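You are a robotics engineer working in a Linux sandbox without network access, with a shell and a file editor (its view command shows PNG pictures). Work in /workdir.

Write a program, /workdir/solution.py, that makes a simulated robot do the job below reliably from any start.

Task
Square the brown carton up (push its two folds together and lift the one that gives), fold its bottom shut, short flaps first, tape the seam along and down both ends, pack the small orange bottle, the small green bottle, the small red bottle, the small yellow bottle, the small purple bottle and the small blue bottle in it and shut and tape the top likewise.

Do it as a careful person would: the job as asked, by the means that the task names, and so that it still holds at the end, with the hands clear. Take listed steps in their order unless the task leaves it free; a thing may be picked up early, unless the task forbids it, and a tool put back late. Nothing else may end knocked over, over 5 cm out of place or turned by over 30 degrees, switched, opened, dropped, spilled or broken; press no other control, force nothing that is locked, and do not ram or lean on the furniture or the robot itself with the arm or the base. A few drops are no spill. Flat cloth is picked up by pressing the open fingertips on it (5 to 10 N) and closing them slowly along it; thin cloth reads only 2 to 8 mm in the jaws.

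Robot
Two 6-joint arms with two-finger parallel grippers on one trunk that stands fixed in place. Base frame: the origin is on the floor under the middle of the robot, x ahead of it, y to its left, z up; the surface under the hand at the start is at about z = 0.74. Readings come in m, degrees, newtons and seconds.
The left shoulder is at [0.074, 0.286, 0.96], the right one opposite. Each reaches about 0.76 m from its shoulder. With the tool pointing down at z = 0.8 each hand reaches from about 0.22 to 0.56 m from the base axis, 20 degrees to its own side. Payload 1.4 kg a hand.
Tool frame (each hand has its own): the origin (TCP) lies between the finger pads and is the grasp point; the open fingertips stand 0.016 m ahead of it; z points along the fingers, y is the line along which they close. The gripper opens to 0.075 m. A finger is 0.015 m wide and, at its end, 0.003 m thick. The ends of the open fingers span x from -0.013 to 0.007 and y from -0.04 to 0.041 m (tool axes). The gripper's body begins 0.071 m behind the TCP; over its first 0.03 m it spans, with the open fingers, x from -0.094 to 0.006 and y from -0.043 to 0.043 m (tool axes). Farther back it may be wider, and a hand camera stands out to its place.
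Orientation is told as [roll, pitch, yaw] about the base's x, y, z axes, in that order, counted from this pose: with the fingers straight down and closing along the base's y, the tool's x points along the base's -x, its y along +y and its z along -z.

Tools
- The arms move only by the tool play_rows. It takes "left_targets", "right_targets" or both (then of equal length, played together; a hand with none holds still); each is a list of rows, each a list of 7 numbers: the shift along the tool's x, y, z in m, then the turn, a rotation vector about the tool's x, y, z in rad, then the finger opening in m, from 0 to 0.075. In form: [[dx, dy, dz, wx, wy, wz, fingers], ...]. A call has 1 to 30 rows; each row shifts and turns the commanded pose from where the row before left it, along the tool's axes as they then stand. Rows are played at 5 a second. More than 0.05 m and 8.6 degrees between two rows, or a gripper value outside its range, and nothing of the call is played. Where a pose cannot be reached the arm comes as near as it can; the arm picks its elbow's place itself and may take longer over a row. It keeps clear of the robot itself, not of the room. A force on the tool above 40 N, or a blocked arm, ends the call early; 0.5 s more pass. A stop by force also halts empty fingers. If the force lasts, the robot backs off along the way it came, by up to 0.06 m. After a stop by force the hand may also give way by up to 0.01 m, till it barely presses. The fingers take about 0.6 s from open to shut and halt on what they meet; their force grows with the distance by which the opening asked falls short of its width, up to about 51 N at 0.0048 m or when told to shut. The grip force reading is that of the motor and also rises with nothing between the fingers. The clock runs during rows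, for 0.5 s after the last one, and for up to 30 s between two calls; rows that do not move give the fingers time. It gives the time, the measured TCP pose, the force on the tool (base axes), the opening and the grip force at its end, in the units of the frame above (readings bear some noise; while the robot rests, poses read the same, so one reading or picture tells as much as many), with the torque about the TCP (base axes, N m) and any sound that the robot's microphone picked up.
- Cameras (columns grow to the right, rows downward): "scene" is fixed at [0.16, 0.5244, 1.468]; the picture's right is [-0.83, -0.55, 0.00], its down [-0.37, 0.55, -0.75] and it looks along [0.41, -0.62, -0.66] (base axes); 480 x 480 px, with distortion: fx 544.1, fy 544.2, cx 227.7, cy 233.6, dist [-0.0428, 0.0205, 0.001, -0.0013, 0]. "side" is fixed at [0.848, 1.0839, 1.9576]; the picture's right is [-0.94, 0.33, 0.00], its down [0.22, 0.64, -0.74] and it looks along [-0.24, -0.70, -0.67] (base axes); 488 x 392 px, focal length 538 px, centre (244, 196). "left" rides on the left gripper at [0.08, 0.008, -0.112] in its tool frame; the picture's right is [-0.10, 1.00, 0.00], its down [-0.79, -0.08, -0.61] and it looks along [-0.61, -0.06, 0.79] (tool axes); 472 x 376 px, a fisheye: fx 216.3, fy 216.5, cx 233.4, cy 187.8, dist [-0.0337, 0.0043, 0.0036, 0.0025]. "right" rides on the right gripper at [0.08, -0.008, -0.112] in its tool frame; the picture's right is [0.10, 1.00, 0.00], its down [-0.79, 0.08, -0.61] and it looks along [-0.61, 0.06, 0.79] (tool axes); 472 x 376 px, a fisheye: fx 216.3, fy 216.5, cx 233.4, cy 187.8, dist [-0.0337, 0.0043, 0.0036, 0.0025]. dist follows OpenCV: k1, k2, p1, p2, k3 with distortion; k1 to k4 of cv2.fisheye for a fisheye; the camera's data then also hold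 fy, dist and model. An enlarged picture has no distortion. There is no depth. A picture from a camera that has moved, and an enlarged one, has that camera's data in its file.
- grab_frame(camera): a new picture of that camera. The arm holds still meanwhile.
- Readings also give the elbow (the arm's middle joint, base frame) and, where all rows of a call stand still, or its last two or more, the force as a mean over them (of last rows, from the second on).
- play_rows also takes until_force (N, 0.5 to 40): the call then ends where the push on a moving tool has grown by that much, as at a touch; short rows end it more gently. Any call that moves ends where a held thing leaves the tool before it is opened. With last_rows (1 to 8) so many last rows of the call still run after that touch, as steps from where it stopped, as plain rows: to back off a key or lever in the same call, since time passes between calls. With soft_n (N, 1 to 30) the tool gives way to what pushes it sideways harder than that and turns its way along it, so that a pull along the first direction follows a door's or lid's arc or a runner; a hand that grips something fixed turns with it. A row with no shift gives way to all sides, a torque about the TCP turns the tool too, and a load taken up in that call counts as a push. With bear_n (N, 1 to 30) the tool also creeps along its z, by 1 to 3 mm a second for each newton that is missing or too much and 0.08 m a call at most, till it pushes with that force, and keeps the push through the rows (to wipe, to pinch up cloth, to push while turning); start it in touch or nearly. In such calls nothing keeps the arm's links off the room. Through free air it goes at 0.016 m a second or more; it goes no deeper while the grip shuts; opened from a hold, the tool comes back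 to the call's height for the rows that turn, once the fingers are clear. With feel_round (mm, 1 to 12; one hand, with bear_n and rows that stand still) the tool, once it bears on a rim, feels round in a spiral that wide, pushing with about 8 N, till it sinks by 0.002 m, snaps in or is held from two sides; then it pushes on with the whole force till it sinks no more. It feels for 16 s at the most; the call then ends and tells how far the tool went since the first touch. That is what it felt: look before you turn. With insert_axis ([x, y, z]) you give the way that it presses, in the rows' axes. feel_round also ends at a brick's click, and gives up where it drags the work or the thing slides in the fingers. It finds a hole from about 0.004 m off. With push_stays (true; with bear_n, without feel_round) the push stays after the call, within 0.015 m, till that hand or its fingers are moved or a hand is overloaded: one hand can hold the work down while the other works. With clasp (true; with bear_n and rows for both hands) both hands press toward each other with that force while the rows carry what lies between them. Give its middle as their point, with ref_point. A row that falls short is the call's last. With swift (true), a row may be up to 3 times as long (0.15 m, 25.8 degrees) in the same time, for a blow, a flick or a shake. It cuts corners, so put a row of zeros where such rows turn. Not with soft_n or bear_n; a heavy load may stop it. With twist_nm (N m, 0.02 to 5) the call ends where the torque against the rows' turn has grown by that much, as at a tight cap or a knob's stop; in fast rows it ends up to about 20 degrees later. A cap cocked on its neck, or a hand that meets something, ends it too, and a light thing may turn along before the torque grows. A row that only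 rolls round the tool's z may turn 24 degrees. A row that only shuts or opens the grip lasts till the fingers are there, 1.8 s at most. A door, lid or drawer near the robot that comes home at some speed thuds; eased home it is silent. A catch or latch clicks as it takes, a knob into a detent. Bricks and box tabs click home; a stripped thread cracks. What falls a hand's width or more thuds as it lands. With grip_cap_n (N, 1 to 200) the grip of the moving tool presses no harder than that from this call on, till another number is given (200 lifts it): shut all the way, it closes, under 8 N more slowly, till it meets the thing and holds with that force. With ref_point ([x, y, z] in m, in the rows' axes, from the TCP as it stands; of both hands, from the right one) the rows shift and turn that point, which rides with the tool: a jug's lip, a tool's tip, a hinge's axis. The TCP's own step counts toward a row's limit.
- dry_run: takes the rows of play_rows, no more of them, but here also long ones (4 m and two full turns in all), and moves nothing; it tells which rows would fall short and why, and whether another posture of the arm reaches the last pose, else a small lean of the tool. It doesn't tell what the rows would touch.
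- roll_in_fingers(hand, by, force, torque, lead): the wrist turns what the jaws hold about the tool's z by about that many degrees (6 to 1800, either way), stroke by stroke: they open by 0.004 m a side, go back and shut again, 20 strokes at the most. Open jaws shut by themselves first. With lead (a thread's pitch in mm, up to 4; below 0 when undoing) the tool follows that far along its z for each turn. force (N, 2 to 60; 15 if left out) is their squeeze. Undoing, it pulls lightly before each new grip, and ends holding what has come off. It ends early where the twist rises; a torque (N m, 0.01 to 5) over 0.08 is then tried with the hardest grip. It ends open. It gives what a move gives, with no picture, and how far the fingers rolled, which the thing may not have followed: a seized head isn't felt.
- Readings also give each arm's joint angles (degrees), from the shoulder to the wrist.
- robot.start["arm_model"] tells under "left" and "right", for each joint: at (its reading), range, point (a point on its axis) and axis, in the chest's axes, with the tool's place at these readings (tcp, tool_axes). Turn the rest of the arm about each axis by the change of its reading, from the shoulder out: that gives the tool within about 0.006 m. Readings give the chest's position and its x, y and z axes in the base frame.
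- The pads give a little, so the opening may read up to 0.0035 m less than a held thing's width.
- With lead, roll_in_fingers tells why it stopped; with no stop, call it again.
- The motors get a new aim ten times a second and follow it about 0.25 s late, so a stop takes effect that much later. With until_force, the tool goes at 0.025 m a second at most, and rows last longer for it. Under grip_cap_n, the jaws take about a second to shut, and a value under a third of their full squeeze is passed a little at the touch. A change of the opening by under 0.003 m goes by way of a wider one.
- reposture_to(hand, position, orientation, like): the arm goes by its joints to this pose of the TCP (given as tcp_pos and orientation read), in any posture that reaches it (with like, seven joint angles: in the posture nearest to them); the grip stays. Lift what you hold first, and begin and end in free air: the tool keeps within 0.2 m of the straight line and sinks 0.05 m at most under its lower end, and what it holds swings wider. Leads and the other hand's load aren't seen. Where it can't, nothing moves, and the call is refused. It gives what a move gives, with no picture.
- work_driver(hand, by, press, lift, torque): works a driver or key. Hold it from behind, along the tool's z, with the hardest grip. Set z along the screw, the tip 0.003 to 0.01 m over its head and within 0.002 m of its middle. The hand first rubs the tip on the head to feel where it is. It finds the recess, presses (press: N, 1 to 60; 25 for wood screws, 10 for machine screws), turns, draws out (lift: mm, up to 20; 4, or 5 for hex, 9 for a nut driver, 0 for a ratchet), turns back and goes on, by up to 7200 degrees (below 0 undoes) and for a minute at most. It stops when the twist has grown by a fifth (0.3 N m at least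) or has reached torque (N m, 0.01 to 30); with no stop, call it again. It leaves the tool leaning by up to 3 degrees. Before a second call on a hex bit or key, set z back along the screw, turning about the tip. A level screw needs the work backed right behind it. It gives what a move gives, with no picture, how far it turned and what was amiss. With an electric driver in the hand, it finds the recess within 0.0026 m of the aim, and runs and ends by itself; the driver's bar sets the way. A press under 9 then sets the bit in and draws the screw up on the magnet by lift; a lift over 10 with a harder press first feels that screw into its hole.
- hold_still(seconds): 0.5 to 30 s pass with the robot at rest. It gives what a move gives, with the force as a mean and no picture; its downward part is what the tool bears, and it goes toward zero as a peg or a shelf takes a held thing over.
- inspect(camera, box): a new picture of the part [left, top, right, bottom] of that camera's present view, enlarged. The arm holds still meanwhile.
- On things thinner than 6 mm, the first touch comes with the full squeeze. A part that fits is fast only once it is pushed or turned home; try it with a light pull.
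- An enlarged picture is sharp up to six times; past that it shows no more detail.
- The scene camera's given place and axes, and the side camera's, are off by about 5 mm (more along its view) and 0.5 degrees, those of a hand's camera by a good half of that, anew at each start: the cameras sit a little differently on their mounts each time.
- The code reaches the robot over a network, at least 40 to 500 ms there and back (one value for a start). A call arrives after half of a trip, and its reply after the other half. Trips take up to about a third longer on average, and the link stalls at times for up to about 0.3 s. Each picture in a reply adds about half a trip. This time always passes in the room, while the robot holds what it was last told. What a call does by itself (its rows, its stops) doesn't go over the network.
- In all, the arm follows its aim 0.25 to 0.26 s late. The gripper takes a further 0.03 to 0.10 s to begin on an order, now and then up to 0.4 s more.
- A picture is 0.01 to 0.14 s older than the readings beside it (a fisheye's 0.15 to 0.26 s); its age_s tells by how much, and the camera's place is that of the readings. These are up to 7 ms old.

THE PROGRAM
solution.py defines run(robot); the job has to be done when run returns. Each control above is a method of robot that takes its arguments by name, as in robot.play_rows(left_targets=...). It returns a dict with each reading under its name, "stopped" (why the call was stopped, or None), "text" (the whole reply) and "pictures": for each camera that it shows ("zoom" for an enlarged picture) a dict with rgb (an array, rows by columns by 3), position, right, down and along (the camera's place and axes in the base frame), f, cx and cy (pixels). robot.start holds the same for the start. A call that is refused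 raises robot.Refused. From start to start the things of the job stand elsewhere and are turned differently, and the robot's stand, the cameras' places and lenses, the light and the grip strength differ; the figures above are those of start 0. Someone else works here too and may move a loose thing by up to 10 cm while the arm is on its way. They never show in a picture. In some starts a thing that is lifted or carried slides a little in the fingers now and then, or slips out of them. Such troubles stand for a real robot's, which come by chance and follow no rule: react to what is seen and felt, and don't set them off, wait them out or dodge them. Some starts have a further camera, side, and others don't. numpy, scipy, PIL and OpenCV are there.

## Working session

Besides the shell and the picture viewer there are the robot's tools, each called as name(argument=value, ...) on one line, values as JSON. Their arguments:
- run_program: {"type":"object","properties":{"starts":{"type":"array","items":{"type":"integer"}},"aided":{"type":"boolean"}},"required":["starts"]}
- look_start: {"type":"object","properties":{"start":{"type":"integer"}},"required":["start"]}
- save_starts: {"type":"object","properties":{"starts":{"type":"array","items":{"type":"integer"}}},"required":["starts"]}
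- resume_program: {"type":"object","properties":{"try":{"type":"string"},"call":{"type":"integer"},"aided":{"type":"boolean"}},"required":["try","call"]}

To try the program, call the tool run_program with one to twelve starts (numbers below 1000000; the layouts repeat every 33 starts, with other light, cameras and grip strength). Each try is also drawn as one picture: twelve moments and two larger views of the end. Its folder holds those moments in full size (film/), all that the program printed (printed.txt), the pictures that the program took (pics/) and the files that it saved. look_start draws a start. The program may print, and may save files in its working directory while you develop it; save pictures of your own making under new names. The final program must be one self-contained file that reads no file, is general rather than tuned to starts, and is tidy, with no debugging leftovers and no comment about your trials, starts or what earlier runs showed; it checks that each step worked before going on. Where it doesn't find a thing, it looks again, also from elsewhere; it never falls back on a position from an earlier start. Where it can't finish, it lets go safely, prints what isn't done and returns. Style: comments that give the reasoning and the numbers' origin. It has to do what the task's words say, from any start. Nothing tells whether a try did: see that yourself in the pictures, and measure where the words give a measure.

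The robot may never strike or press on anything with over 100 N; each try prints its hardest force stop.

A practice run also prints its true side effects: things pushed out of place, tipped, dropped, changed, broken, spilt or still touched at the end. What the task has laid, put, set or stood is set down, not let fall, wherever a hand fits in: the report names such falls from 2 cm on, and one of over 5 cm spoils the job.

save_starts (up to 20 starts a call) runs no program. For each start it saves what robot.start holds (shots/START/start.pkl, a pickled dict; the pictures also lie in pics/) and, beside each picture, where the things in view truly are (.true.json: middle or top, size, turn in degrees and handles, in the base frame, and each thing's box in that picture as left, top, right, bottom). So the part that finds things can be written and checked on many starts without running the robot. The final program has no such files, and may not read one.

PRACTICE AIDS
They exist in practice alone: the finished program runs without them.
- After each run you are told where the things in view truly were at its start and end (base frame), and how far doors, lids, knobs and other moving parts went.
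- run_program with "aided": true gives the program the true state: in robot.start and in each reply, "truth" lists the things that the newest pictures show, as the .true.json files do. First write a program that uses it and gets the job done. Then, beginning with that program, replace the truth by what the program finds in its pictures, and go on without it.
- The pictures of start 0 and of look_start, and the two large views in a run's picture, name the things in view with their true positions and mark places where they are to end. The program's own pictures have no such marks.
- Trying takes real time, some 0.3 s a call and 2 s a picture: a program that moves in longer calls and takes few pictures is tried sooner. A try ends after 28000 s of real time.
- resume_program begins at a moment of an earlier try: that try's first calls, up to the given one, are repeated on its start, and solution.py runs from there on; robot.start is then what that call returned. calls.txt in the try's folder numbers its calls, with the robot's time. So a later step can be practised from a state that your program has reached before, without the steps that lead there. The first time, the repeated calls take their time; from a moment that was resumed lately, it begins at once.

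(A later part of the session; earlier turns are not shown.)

```bash
cd /workdir; cat src/job2.py | head -c 29000
```

```text
# The gun as balls, and the two grips on its handle. Only the second leaves the wrist room for the whole stroke.
GUN_BALLS = np.array([(*p, 0.031) for p in ROLL + ring(0.027, n=6)] + [(0.1, -0.025, 0, 0.028)] +
                     [(0.138, -0.045, z, 0.016) for z in (-0.014, 0.014)] + [(x, -0.018, 0, 0.017) for x in (-0.05, -0.08, -0.11, -0.14)])
CARRY_GRIP = at(vec(-0.052, -0.018, -0.018), rot(Y, -25) @ DOWN)
WORK_GRIP = at(vec(-0.047, -0.018, -0.018), rot(Z, 180) @ DOWN)
GUN_WEIGHT, ROLLER_ROUND = 4.3, 0.012


def gun_stand(S):
    """Where the gun lies ready: at the table's edge, turned so far that the wrist gets round to the working grip."""
    p = vec(max(S.edge + 0.035, 0.31), min(0.27, S.gun_home[1, 3] - 0.045), TABLE + GUN_HEIGHT)
    return at(p, rot(Z, bearing("left", p) + 72), level(WORK_GRIP[:3, 3]))


def take_gun(A, S, grip):
    """Lifts the gun by its handle. For the working grip it returns where the roll was in the hand before that."""
    for _ in range(5):
        guess = S.gun
        A.travel("left", shifted(guess @ grip, 0.1 * Z), 0.06)
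        S.gun = gun_in(S.view("left"))
        if S.gun is None:
            S.gun = guess
            find_gun(A, S)
        elif (gap(S.gun, guess) < vec(0.025, 12)).all():
            T = S.gun @ grip
            print("   gun", (S.gun[:3, 3] - TRUTH["blue tape gun"]["centre"]).round(3), round(yaw_of(S.gun) - TRUTH["blue tape gun"]["yaw"])) if not MOCK else 0  # DBG
            A.move("left", backed(T, 0.045), speed=0.08)
            A.settle("left")
            A.move("left", T, speed=0.06)
            A.settle("left")
            if 0.019 < A.fingers("left", 0) < 0.026 or MOCK:
                S.gun, S.gun_home, S.taken["left"] = None, S.gun if S.gun_home is None else S.gun_home, (S.gun, grip)
                A.carry("left", np.c_[apply(inv(grip), GUN_BALLS[:, :3]), GUN_BALLS[:, 3]], weight=GUN_WEIGHT, middle=apply(inv(grip), 0.02 * X))
                seat = roll_in(S.view("left"), A.read("left") @ inv(grip)) if grip is WORK_GRIP else None
                A.move("left", shifted(T, 0.03 * Z), speed=0.06)
                state(A, "lifted", ["left"])  # DBG
                return seat
            A.fingers("left", 0.06)
    raise Trouble("the tape gun could not be gripped")


def put_gun(A, S, G, grip):
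    A.point["left"] = TIP
    A.travel("left", shifted(G @ grip, 0.025 * Z))
    A.settle("left", 0.003)
    A.move("left", G @ grip, push=-GUN_WEIGHT * Z, speed=0.03)
    A.carry("left")
    A.push["left"] = NONE
    A.ease_off("left")
    A.fingers("left", 0.06)
    state(A, "put", ["left"])  # DBG
    S.gun = G
    A.move("left", [backed(G @ grip, 0.05), shifted(backed(G @ grip, 0.05), 0.05 * Z)], speed=0.08)
    find_gun(A, S)


def ready_gun(A, S):
    if S.gun_home is None or (gap(S.gun, gun_stand(S)) > vec(0.03, 10)).any():
        take_gun(A, S, CARRY_GRIP)
        put_gun(A, S, gun_stand(S), CARRY_GRIP)


def return_gun(A, S):
    take_gun(A, S, CARRY_GRIP)
    put_gun(A, S, S.gun_home, CARRY_GRIP)
    check((gap(S.gun, S.gun_home) < vec(0.025, 15)).all(), "the tape gun is not back in its place")
    rest(A, *HANDS)


def facing(flap, angle):
    return OUT[flap] * cosd(angle) + Z * sind(angle)


def flap_point(flap, angle, along, depth, off):
    """A point at off over a flap's outer face, seen from the rim."""
    hinge = LONG * OUT[flap] - CARD * Z + along * Y if flap < RIGHT else WIDE * OUT[flap] + along * X
    return hinge + depth * facing(flap, angle + 90) + (CARD + off) * facing(flap, angle)


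class Fold:
    """A fingertip's work on one flap. lean gives the tool's axes, seen from the rim, for each angle of the flap."""

    def __init__(self, S, hand, flap, along, depth, lean, finger=0.0):
        self.S, self.A, self.hand, self.other = S, S.arms, hand, HANDS[hand == "left"]
        self.flap, self.aim, self.spot, self.lean, self.finger = flap, vec(along, depth), vec(along, depth), lean, finger
        self.opening, self.rest = min(2 * abs(finger), OPEN), 0.0

    def corner(self, angle):
        return TIP + vec(-0.005 * np.tanh(4 * facing(self.flap, angle) @ self.lean(angle)[:, 0]), self.finger, 0)

    def place(self, angle, off=0.0):
        return self.S.rim @ at(flap_point(self.flap, angle, *self.spot, off), self.lean(angle), self.corner(angle))

    def force(self, angle, brace):
        moment = (SHORT_CREASE if self.flap < RIGHT else LONG_CREASE) * np.clip(0.3 + (angle - self.rest) / (20 + self.rest / 2), 0, 1)
        # A push that slants downward helps to keep the carton in its place. With no hand to brace it, it has to be nearly plumb.
        way = np.clip(angle + (15 if self.flap < RIGHT else 25), 0 if brace else 76, 90)
        return -moment / max(self.spot[1], 0.028) / cosd(way - angle) * self.S.rim[:3, :3] @ facing(self.flap, way)

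    def touching(self):
        """Where the fingertip is on the flap, and the flap's angle that follows from it."""
        p = apply(inv(self.S.rim) @ self.A.read(self.hand), self.corner(self.S.angles[self.flap])) - flap_point(self.flap, 0, 0, 0, -CARD)
        depth = np.hypot(p @ OUT[self.flap], p[2])
        return vec(p[1] if self.flap < RIGHT else p[0], depth), atan2d(-p @ OUT[self.flap], p[2]) + np.degrees(CARD / depth)

    def come(self, *cameras):
        self.spot = self.aim
        self.A.travel(self.hand, shifted(self.place(self.S.angles[self.flap], 0.028), 0.01 * Z), self.opening)
        self.S.look(self.hand, *cameras, shift=1, turn=4)

    def land(self, weight, brace):
        A, self.rest = self.A, self.S.angles[self.flap]
        A.move(self.hand, [self.place(self.rest, off) for off in (0.016, 0.006)], speed=0.06)
        A.settle(self.hand)
        state(A, "ready %d" % self.flap)  # DBG
        A.play({self.hand: A.path(self.hand, self.place(self.rest), push=self.force(self.rest, brace)),
                self.other: A.path(self.other, push=-weight * Z - brace * level(self.force(self.rest, brace)))})

    def bend(self, least, end, weight=0.0, brace=0.0):
        """Bends the flap to end, or till it stalls past least. The other hand bears down with weight, and meets the share brace of the sideways push."""
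        A, S, angle, stalls, lead, more = self.A, self.S, self.S.angles[self.flap], 0, 0.0, 1.0
        if not A.push[self.hand].any():
            self.land(weight, brace)
        # Under this load the wrists' play lets the flap stay up to 25 degrees behind the readings, so the hand looks after each part of the arc.
        for _ in range(8):
            angles = np.linspace(angle, min(angle + 28, end + 3), 7)[2:]
            pushes = [more * self.force(a - 30 * (more - 1), brace) for a in angles]
            A.play({self.hand: [(self.place(a - lead), self.opening, push) for a, push in zip(angles, pushes)],
                    self.other: [(A.goal[self.other], A.grip[self.other], -weight * Z - brace * level(push)) for push in pushes]})
            S.angles[self.flap] = np.clip(self.touching()[1], angle - 10, angle + 45)
            S.look(self.hand, shift=0.7, turn=3, angles=np.where(np.arange(5) == self.flap, 8, 2))
            spot, angle = self.touching()
            state(A, "fold %.0f %.0f %s" % (angles[-1], angle, (spot * 1000).round()))  # DBG
            check(0.018 < spot[1] < FLAP + 0.004 and abs(angle - angles[-1]) < 45, "the fingertip has slid off its place on the flap")
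            self.spot, S.angles[self.flap] = spot + np.clip(self.aim - spot, -0.003, 0.003), angle
            stalls, lead = stalls + 1 if angle < angles[0] else 0, max(lead + 0.7 * (angle - angles[-1]), 0)
            # A flap that lags gets a harder push, turned back toward its face so that the fingertip keeps its hold.
            more = np.clip(more + (angles[-1] - angle - 6) / 60, 1, 1.5)
            if angle > end - 4 or stalls >= (1 if angle > least else 3):
                break
        check(angle > least, "the flap does not go down")
        return abs(spot[1] - self.aim[1])

    def release(self):
        """Follows the flap up till it has sprung back, to a good half of its angle, and lifts off."""
        angle, push = self.S.angles[self.flap], self.A.push[self.hand]
        self.S.angles[self.flap] = 0.55 * angle
        self.A.play({self.hand: [(self.place(angle * (0.5 + s / 2)), self.opening, s * s * push) for s in np.linspace(0.9, 0, 9)]})
        self.A.move(self.hand, shifted(self.place(angle / 2, 0.012), 0.008 * Z), speed=0.06)

    def shut(self, weight, brace):
        """Bends the flap flat with an open hand, whose other finger has to land on the opposite flap."""
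        for _ in range(4):
            if self.bend(82, 92, weight, brace) < 0.008:
                return
            self.release()
            self.come()
        raise Trouble("the fingers do not come down on both flaps")


def from_left(lean):
    """The tool's axes, seen from the rim, when it leans to the left with its camera on that side."""
    return rot(X, lean) @ axes(-Z, x=-Y)


def fold_short(A, S):
    """Folds the short flaps in, and leaves one finger of the left hand standing on each."""
    far = Fold(S, "left", FAR, -0.012, 0.043, lambda a: rot(Y, 8 - a / 11) @ from_left(32), 0.0375)
    near = Fold(S, "right", NEAR, 0.026, 0.031, lambda a: rot(Z, 160) @ tool(54 - a / 25, a / 30 - 22, 108), -0.0385)
    # An upright flap takes ten times the force that slides the carton, so the left hand holds the far end meanwhile.
    anchored = S.angles[FAR] < 25
    if anchored:
        pinch(A, S, "left", lambda: S.rim @ at(flap_point(FAR, S.angles[FAR], 0.008, 0.02, -CARD / 2), far.lean(0)), 0.06)
    near.come("scene")
    near.bend(78, 92, 0, float(anchored))
    if anchored:
        A.fingers("left", OPEN)
        A.move("left", far.place(S.angles[FAR], 0.018), speed=0.08)
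        S.look("left", shift=0.7, turn=4)
    else:
        far.come()
    far.shut(5, 0.8)
    back = S.rim[:3, 0]
    A.both(None, [shifted(A.goal["right"], d) for d in (0.01 * Z + 0.008 * back, 0.035 * Z + 0.066 * back)], (-7 * Z, NONE))


def right_fold(S):
    """A fingertip grips only within 38 degrees of a face's normal, so it comes upright as its flap goes down."""
    def lean(a):
        return rot(Z, 160) @ tool(8 - a / 20, np.interp(a, (0, 50, 88), (-54, -50, -27)), np.interp(a, (50, 88), (-40, 7)))

    return Fold(S, "right", RIGHT, 0.013, 0.045, lean)


def cover(A, S, right):
    """Bends the right long flap so far over the short ones that it keeps them down, and takes the left hand out from under it."""
    # Short flaps that stand above the rim wedge the long one; fingers that are deeper than 0.015 m are in its way.
    for _ in range(4):
        S.angles[[NEAR, FAR]] = 97
        S.look("left", shift=0.7, turn=3, angles=(2, 6, 6, 2, 2))
        high = A.tip("left")[2] - S.rim[2, 3] + 0.006
        state(A, "sunk %.0f" % (high * 1000), ["left"])  # DBG
        if abs(high) < 0.004:
            break
        A.move("left", shifted(A.goal["left"], -np.clip(1.3 * high, -0.006, 0.006) * Z), push=-7 * Z, speed=0.01)
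    right.come()
    right.bend(33, 48, 7, 0.9)
    A.both(None, right.place(S.angles[RIGHT]), (-6 * Z, 0.8 * right.force(48, 0)))
    A.move("left", backed(A.goal["left"], 0.09), speed=0.08)


def straddle(S):
    """Brings the open right hand over the far end of the seam."""
    both = Fold(S, "right", RIGHT, -0.06, 0.036, lambda a: rot(Z, 238) @ rot(Y, -34) @ DOWN, -0.037)
    both.come()
    return both


def fold_long(A, S, right):
    """Folds the long flaps flat, and leaves one finger of the right hand standing on each."""
    right.bend(68, 90)
    A.move("right", push=-12 * Z)
    S.angles[[NEAR, FAR, RIGHT]] = 90
    state(A, "right down")  # DBG
    left = Fold(S, "left", LEFT, 0.044, 0.042, lambda a: rot(Y, a / 4) @ from_left(np.interp(a, (20, 90), (55, 29))) @ rot(Z, 25))
    left.come()
    left.bend(68, 90, 12, 0.8)
    S.angles[LEFT] = 90
    # The right hand lets its flap rise and takes it down again with open fingers, so that the second one lands on the left flap.
    A.move("right", push=-5 * Z)
    right.release()
    straddle(S).bend(68, 90, 8, 0.6)
    A.both(None, None, (-3 * Z, -13 * Z))
    A.move("left", shifted(A.goal["left"], 0.04 * Z), speed=0.04)
    state(A, "held")  # DBG
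    check(is_shut(S, "scene", "left"), "the long flaps do not stay down under the right hand")


def is_shut(S, *cameras):
    """Looks whether the long flaps lie flat, or have sprung up."""
    guesses = [(S.rim, np.r_[S.angles[0], 90, 90, right, left, S.angles[5:]]) for right in (90, 52) for left in (90, 52)]
    S.angles, S.maybe = guesses[0][1], guesses[1:]
    S.look(*cameras, shift=1, turn=4, angles=(1, 0, 0, 6, 6))
    return S.angles[[RIGHT, LEFT]].min() > 75


def roll_tape(A, S, seat):
    """Rolls one strip up the near end, along the seam and down the far end. Returns False, with the flaps still held, if it could not begin."""
    seam, grip = S.rim @ pose(NONE, rot(Z, 180)), WORK_GRIP
    ahead, end, top = seam[:3, 0].copy(), LONG + CARD + ROLLER_ROUND, CARD + ROLLER_ROUND

    def gun(s, z, lean):
        # Where the arm hardly reaches, the gun may run 8 degrees askew and lean 6 less. Under 42 degrees its blade would scrape the far end.
        ways = [rot(Z, 8 * k) @ rot(Y, lean - 6 * k) @ np.column_stack([-Z, -X, Y]) for k in np.linspace(0, float(lean > 45), 7)]
        # Low on the near end the tilt yields to the wrist, which needs 13 degrees before its limit to press and to bear the gun.
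        for aside in np.arange(tilt * np.interp(lean, (-24, -10, 5), (1, 0.6, 0)), -7, -1):
            T = max((seam @ at(vec(s, 0, z), rot(X, -aside) @ R, ROLLER) @ grip for R in ways), key=lambda T: min(ik("left", T)[2], 30))
            if ik("left", T)[3] > -75.5:
                break
        return T

    def height():
        return A.tip("left")[2] - seam[2, 3]

    def roll(place, push, hold, face=None, speed=0.025):
        paths = {"left": A.path("left", gun(*place), push=push, speed=speed, spin=15), "right": A.path("right", push=hold)}
        try:
            A.play(paths) if face is None else A.follow(paths, "left", normal=face)
        except Trouble:
            # The tape ties the gun to the carton, so the stroke goes on after a stop.
            check(A.width("left") > 0.015, "the tape gun has slipped from the hand")
        state(A, "roll %s" % (apply(inv(seam), A.tip("left")) * 1000).round(), ["left"])  # DBG
        if face is not None:
            # The roller has felt where the face truly is. Going on from there keeps the push what it should be.
            felt = -np.clip(A.miss("left") @ face, -0.005, 0.005) * face
            seam[:], A.goal["left"] = shifted(seam, felt), shifted(A.goal["left"], felt)

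    # The seam points nearly at the right elbow, so the gun tilts till its handle is sure to pass that.
    for tilt in range(9):
        handle = apply(gun(-end, -0.01, -24), A.held["left"][-2:, :3]), GUN_BALLS[-2:, 3]
        if apart(handle, body("right", A.read("right"), OPEN)) > 0.042:
            break
    print("   tilt", tilt)  # DBG
    A.travel("left", gun(-end - 0.03, -0.06, -24))
    # The gun may have swung between the pads. Up to 8 degrees are allowed for, since the roller lays no tape 0.015 m beside the seam.
    slid = roll_in(S.view("left"), A.read("left") @ inv(WORK_GRIP)) - seat
    print("   slid", (seat * 1000).round(1), (slid * 1000).round(1))  # DBG
    if MOCK: slid = NONE  # DBG
    if np.linalg.norm(slid) > 0.012:
        return False
    grip = turned(grip, grip[:3, 3], Y, 0.8 * atan2d(slid[2], ROLL[0] - grip[0, 3]))
    A.point["left"] = apply(inv(grip), ROLLER)
    A.move("left", gun(-end - 0.01, -0.06, -24), speed=0.05)
    A.settle("left")
    roll((-end, -0.06, -24), 5.5 * ahead, -13 * Z - 3 * ahead, ahead, speed=0.02)
    A.heard = ""
    for z in (-0.035, -0.008):
        roll((-end, z, -24), 5.5 * ahead + Z, -13 * Z - 3 * ahead, ahead)
    # The tape rips off the roll once for every 0.02 m. A stub of it has to be parted while the right hand still holds the carton.
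    if height() < -0.035 or "rip" not in A.heard and not MOCK:
        A.both([shifted(A.goal["left"], d * seam[:3, 1] - 0.015 * ahead) for d in (0, 0.13)], None, (NONE, -13 * Z), speed=0.04)
        return False
    roll((-end, top + 0.002, -15), 2.5 * ahead + Z, -13 * Z)
    roll((-0.073, top + 0.006, -10), ahead, -13 * Z)
    A.trim["left"] = level(A.trim["left"])
    roll((-0.07, top, -10), ahead - 8 * Z, -13 * Z, Z, speed=0.02)
    roll((-0.05, top, -10), 2 * ahead - 9 * Z, -13 * Z, Z)
    # The roller and the tape now hold the flaps, and the right hand makes way.
    A.ease_off("right")
    A.move("right", backed(A.goal["right"], 0.04), speed=0.05)
    behind = S.rim @ at(vec(0.02, 0.04, CARD), rot(Z, 250) @ rot(Y, -28) @ DOWN)
    A.travel("right", shifted(behind, 0.03 * Z - 0.08 * seam[:3, 1]), 0)
    for s, lean in ((-0.012, 5), (0.022, 15), (0.046, 34), (0.064, 52)):
        roll((s, top, lean), 2 * ahead - 9 * Z, NONE, Z)
    A.travel("right", shifted(behind, 0.015 * Z))
    A.settle("right", 0.003)
    A.move("right", behind, push=-14 * Z, speed=0.03)
    # The strip breaks where the roller skips more than 0.04 m. So it presses till it drops over the edge, and again right below that.
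    for s in (LONG + 0.002, LONG + 0.011, LONG + 0.02):
        if height() > 0.004:
            roll((s, top, 52), 2 * ahead - 7 * Z, -14 * Z)
    A.trim["left"] = NONE
    for z, press, down in ((-0.017, 1, 0), (-0.018, 6, 1.5), (-0.045, 6, 2), (-0.064, 6, 2)):
        roll((end, z, 53), -press * ahead - down * Z, press / 2 * ahead - 14 * Z, ahead)
    # Drawn 0.1 m away from the wall with the gun tipped back, the tape parts at the blade.
    for off, lean in ((0.02, 45), (0.04, 35), (0.065, 25), (0.09, 20), (0.11, 15), (0.13, 5)):
        if off < 0.12 or not A.heard.endswith("snap"):
            roll((end + off, -0.08 - off / 10, lean), NONE, -14 * Z, speed=0.03)
    A.ease_off("right")
    A.move("right", backed(A.goal["right"], 0.05), speed=0.06)
    return True


def taped(S, cam, xs, zs):
    """The share of the seam's points at xs and zs that tape covers. It has the card's hue, but 1.4 to 3 times its colour."""
    colour = sample(cam["colour"], project(cam, apply(S.rim, grid(xs, 0, zs)[:, None] + grid(0, (-0.042, -0.007, 0.007, 0.042), 0))))
    print("   taped", np.median(colour[:, ::3]).round(2), (colour[:, 1:3].min(1) / np.median(colour[:, ::3])).round(1))  # DBG
    return (colour[:, 1:3].min(1) > 1.2 * np.median(colour[:, ::3])).mean()


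def seam_taped(S):
    return taped(S, S.view("scene"), np.linspace(-0.07, 0.07, 8), CARD)


def tape(A, S):
    for _ in range(4):
        seat = take_gun(A, S, WORK_GRIP)
        S.look("scene", "right", shift=0.7, turn=4, angles=(1, 0, 0, 3, 3))
        rolled = roll_tape(A, S, seat)
        if rolled:
            rest(A, "right")
        put_gun(A, S, gun_stand(S), WORK_GRIP)
        if rolled:
            print("   heard", A.heard.replace("rip", "r").replace("snap", "S"))  # DBG
            return
    raise Trouble("the tape does not take hold")


def is_taped(A, S):
    """Looks whether tape runs along the whole seam, and 0.04 m or more down both ends."""
    rest(A, *HANDS)
    is_shut(S, "scene", "right")
    if MOCK: return True  # DBG
    if seam_taped(S) < 0.8:
        return False
    for hand in HANDS:
        peer(A, hand, apply(S.rim, vec(-SIDE[hand] * LONG, 0, -0.03)), -SIDE[hand] * S.rim[:3, 0])
    cams = S.look(*HANDS, shift=0.7, turn=3, angles=(1, 0, 0, 0, 0))
    for hand in HANDS: taped(S, cams[hand], -SIDE[hand] * (LONG + CARD), np.arange(-0.04, -0.081, -0.005))  # DBG
    return min(taped(S, cams[hand], -SIDE[hand] * (LONG + CARD), np.linspace(-0.008, -0.04, 6)) for hand in HANDS) > 0.8


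def clasp(A, S, depth, roll=0.0, squeeze=4.5):
    """Takes the carton between the hands at depth under its rim, rolls it about that line, and brings it to the work place.

    The two fingertips of the open left hand turn it; the shut right hand is the bearing on the other side.
    """
    def middle():
        return pose(apply(S.rim, -depth * Z), axes(Z, y=-S.rim[:3, 1]))

    def hands(M, s, off=0.0):
        wall = (WIDE + CARD + off) * Y
        return (M @ at(wall + off * Z, rot(Y, roll * (s - 0.5)) @ rot(X, -54) @ axes(-Z, x=Y), TIP - 0.005 * X),
                M @ at(off * Z - wall, rot(Y, roll * (s - 0.5) / 5 - 24) @ rot(X, 48) @ axes(-Z, x=Y), TIP + 0.005 * X))

    for _ in range(3):
        guess = middle()
        for hand, T, opening in zip(HANDS, hands(guess, 0, 0.03), (OPEN, 0)):
            A.travel(hand, T, opening)
        S.look(*CAMERAS, angles=(1, 2, 2, 2, 2))
        if gap(middle(), guess)[0] < 0.025:
            break
    start, end = middle(), work_place(S) @ pose(NONE, rot(Z, 180))
    A.both(*(shifted(T, -0.01 * Z) for T in hands(start, 0, 0.01)), speed=0.06)
    for hand in HANDS:
        A.settle(hand, 0.003)
    A.both(*hands(start, 0), np.outer((-1, 1), squeeze * start[:3, 1]), speed=0.02)
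    state(A, "clasped")  # DBG
    grip, paths, S.maybe = inv(start) @ S.rim, {hand: [] for hand in HANDS}, [(S.rim, S.angles)]
    for s, lift in [(0, 0.004), (0, 0.008)] + [(s, 0.012) for s in np.linspace(0, 1, 21)] + [(1, 0.006), (1, 0), (1, -0.004)]:
        M = blend(start, shifted(end, start[2, 3] * Z), s)
        S.rim = M @ pose(NONE, rot(Y, roll * s)) @ grip
        S.seat()
        for hand, T in zip(HANDS, hands(shifted(middle(), lift * bool(roll) * Z), s)):
            paths[hand].append((T, A.grip[hand], -SIDE[hand] * squeeze * M[:3, 1]))
    for part in (slice(0, 9), slice(9, 16), slice(16, 23), slice(23, None)):
        A.follow({hand: path[part] for hand, path in paths.items()}, *HANDS, normal=end[:3, 1])
    state(A, "rolled")  # DBG
    A.ease_off(*HANDS)
    A.both(*hands(middle(), 1, 0.03), speed=0.05)
    S.look(*CAMERAS, angles=(1, 2, 2, 2, 2))


def astray(S):
    """The stroke with the tape gun leaves the arms only 0.02 m and 6 degrees of latitude."""
    return S.rim[2, 2] > 0.5 and (gap(S.rim, shifted(work_place(S), S.rim[2, 3] * Z)) > vec(0.022, 6)).any()


def arrange(A, S):
    """Before each stage: the bottles have to be out of the way, and the carton where both hands reach round it."""
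    rest(A, *HANDS)
    S.look("scene", "right", angles=(1, 3, 3, 3, 3))
    for name in ("scene", "right") if S.bottles else ():
        spot_bottles(S, S.view(name))
    make_room(A, S)
    for _ in range(2):
        if astray(S):
            # Till its bottom is taped, the carton folds up again under more than 4 N.
            clasp(A, S, 0.05, squeeze=4.5 if S.angles[5] > 45 else 2.5)


def shut(A, S):
    """Folds the upper end shut, short flaps first, and tapes it."""
    ready_gun(A, S)
    arrange(A, S)
    right = right_fold(S)
    if S.angles[RIGHT] > 35 and seam_taped(S) > 0.4:
        if is_taped(A, S):
            return
        # A strip that has come out too short holds the flaps down for the next one.
        rest(A, *HANDS)
        S.angles[1:5] = 90
        straddle(S).land(0, 0)
        A.move("right", push=-13 * Z)
    else:
        # Without tape no long flap stays below 55 degrees.
        S.angles[[RIGHT, LEFT]] = S.angles[[RIGHT, LEFT]].clip(max=55)
        if S.angles[RIGHT] < 35:
            fold_short(A, S)
            cover(A, S, right)
        else:
            right.come()
        fold_long(A, S, right)
    tape(A, S)
    check(is_taped(A, S), "the strip of tape is broken or too short")


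def turn_over(A, S):
    """Stands the carton on its taped end, by two quarter turns: that is as far as the left wrist rolls."""
    if S.angles[5] < 45:
        S.rim, S.angles = S.rim @ pose(-HIGH * Z, rot(Y, 180)), np.r_[180 - S.angles[0], np.zeros(4), np.full(4, 90)]
    arrange(A, S)
    for _ in range(4):
        if S.rim[2, 2] < 0.5:
            clasp(A, S, 0.056 if S.rim[2, 2] < -0.5 else 0.045, -90)
    check(S.rim[2, 2] > 0.5, "the carton does not turn over")


def next_slot(S):
    """Where the next bottle's foot goes, seen from the rim: first the corners, 6 mm from the walls, then the gaps between them."""
    if len(S.packed) < 4:
        return grid((-0.053, 0.053), (-0.028, 0.028), 0)[len(S.packed)]
    spots = grid(np.arange(-0.02, 0.021, 0.002), -0.028 if len(S.packed) == 4 else np.arange(0.018, 0.032, 0.002), 0)
    gaps = np.c_[np.linalg.norm(spots[:, None] - list(S.packed.values()), axis=2) - ROUND, WIDE - spots[:, 1]]
    return spots[np.exp(-gaps / 0.002).sum(1).argmin()]


def standing(S, hold, foot, tilt, yaw):
    """The tool's pose that has the held bottle over a point of the carton's floor, tilted about the rim's x and y."""
    R = rot(X, tilt[0]) @ rot(Y, tilt[1]) @ rot(Z, yaw - yaw_of(hold))
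    return S.rim @ pose(foot + (CARD - HIGH + ROUND * sind(np.hypot(*tilt))) * Z, R) @ hold


def roomiest(S, hold, foot, yaws=(0, 20, -20, 45, 70, 90)):
    """The room that the hand has at best with the bottle on foot, and the tilt and yaw that give it. A bottle topples from 25 degrees on."""
    balls, walls = np.array(gripper("right", 0.04)), S.solids()
    # A flap's edge does not get in between the hand's parts, so the gaps between the balls are filled.
    filled = np.unique((balls[:-3, None] + balls[:-3]).reshape(-1, 4) / 2, axis=0)
    balls = np.vstack([filled, balls[-3:], (*apply(inv(hold), 0.07 * Z), 0.013)])
    others = [(S.rim @ pose(p + (CARD - HIGH + TALL / 2) * Z), vec(0.015, 0.015, TALL / 2)) for p in S.packed.values()]

    def merit(tilt, yaw):
        T = shifted(standing(S, hold, foot, tilt, yaw), 0.004 * Z)
        hull = apply(T, balls[:, :3]), balls[:, 3]
        least = min(room(hull, walls[::3] + walls[1::3]), room(hull, others) + 0.004, margin("right", shifted(T, 0.06 * Z)) / 1000, 0.014)
        return least - 0.0003 * np.hypot(*tilt)

    tilts = [t for t in grid(np.arange(-10, 11, 2.5), np.arange(-10, 11, 2.5), 0)[:, :2] if np.hypot(*t) < 11.3]
    return max(((merit(tilt, yaw), tilt, yaw) for tilt in tilts for yaw in yaws), key=lambda c: c[0])


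def stow(A, S, colour):
    """Stands a bottle in the carton. The hand only fits near the middle, so the bottle leans that way till it is let go."""
    foot = next_slot(S)
    entry = foot * vec(0.3, 0.75 if len(S.packed) < 5 else 1, 0)
    holds = {lean: at((TALL - CAP_TALL / 2) * Z, tool(lean, 0, 0), CAP_GRIP) for lean in (12, 20, 28, 36)}
    hold = take_bottle(A, S, colour, {lean: roomiest(S, H, foot)[0] + 0.004 for lean, H in holds.items()})
    _, tilt, yaw = roomiest(S, hold, foot)
    first = roomiest(S, hold, entry, [yaw])[1]
    print("   stow", foot, round(atan2d(np.hypot(*hold[:2, 2]), -hold[2, 2])), tilt, yaw, first, round(_ * 1000))  # DBG

    def over(height):
        # High over the flaps the arm reaches only with the bottle leaning toward it.
        ways = [standing(S, hold, entry + height * Z, first * (height < 0.1) + lean * vec(-0.5, 0.87), yaw) for lean in range(0, 28, 3)]
        return max(ways, key=lambda T: min(margin("right", T), 8))

    A.travel("right", over(0.2))
    S.look("scene", "right", shift=1, turn=4, angles=(1, 2, 2, 2, 2))
    A.move("right", [over(0.2), over(0.16), over(0.125)], speed=0.08)
    try:
        S.look("right", shift=0.5, turn=2, angles=(0, 1, 1, 1, 1))
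        A.move("right", over(0.12), speed=0.05)
        A.settle("right")
        for height in (0.07, 0.014):
            A.follow({"right": A.path("right", over(height), speed=0.05)}, "right")
            state(A, "in", ["right"])  # DBG
            check(A.miss("right")[2] > -0.014, "the bottle does not go in")
        S.look("right", shift=0.4, turn=2, angles=(0, 1, 1, 1, 1))
        for height in (0.009, 0.006):
            A.follow({"right": A.path("right", standing(S, hold, foot + height * Z, tilt, yaw), speed=0.04)}, "right")
            state(A, "in", ["right"])  # DBG
        set_bottle(A, standing(S, hold, foot, tilt, yaw), 0.042, 0.014)
    except Trouble:
        # A bottle that leaves the fingers between the walls is in the carton all the same.
        if 0.024 < A.width("right") < 0.04:
            A.trim["right"] = NONE
            A.move("right", [over(height) for height in (0.07, 0.12, 0.16, 0.2)], speed=0.06)
            raise
        A.carry("right")
    S.packed[colour] = level(apply(inv(S.rim) @ A.read("right") @ inv(hold), NONE))
    A.move("right", [shifted(A.goal["right"], 0.025 * Z), over(0.11)], speed=0.06)
    S.look("scene", "right", shift=1, turn=4, angles=(1, 2, 2, 2, 2))
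    stowed(S); print("   noted", (S.packed[colour] * 1000).round())  # DBG


def pack(A, S):
    arrange(A, S)
    for colour in HUES:
        if colour not in S.packed:
            stow(A, S, colour)


def worked(step, A, *more):
    try:
        step(A, *more)
    except (Trouble, A.robot.Refused) as trouble:
        print("Trouble: %s." % trouble)
        troubled(A)  # DBG
        return False
    return True


def withdraw(A, hand):
    if 0.001 < A.width(hand) < 0.045:
        A.fingers(hand, 0.045)
    A.move(hand, shif
```

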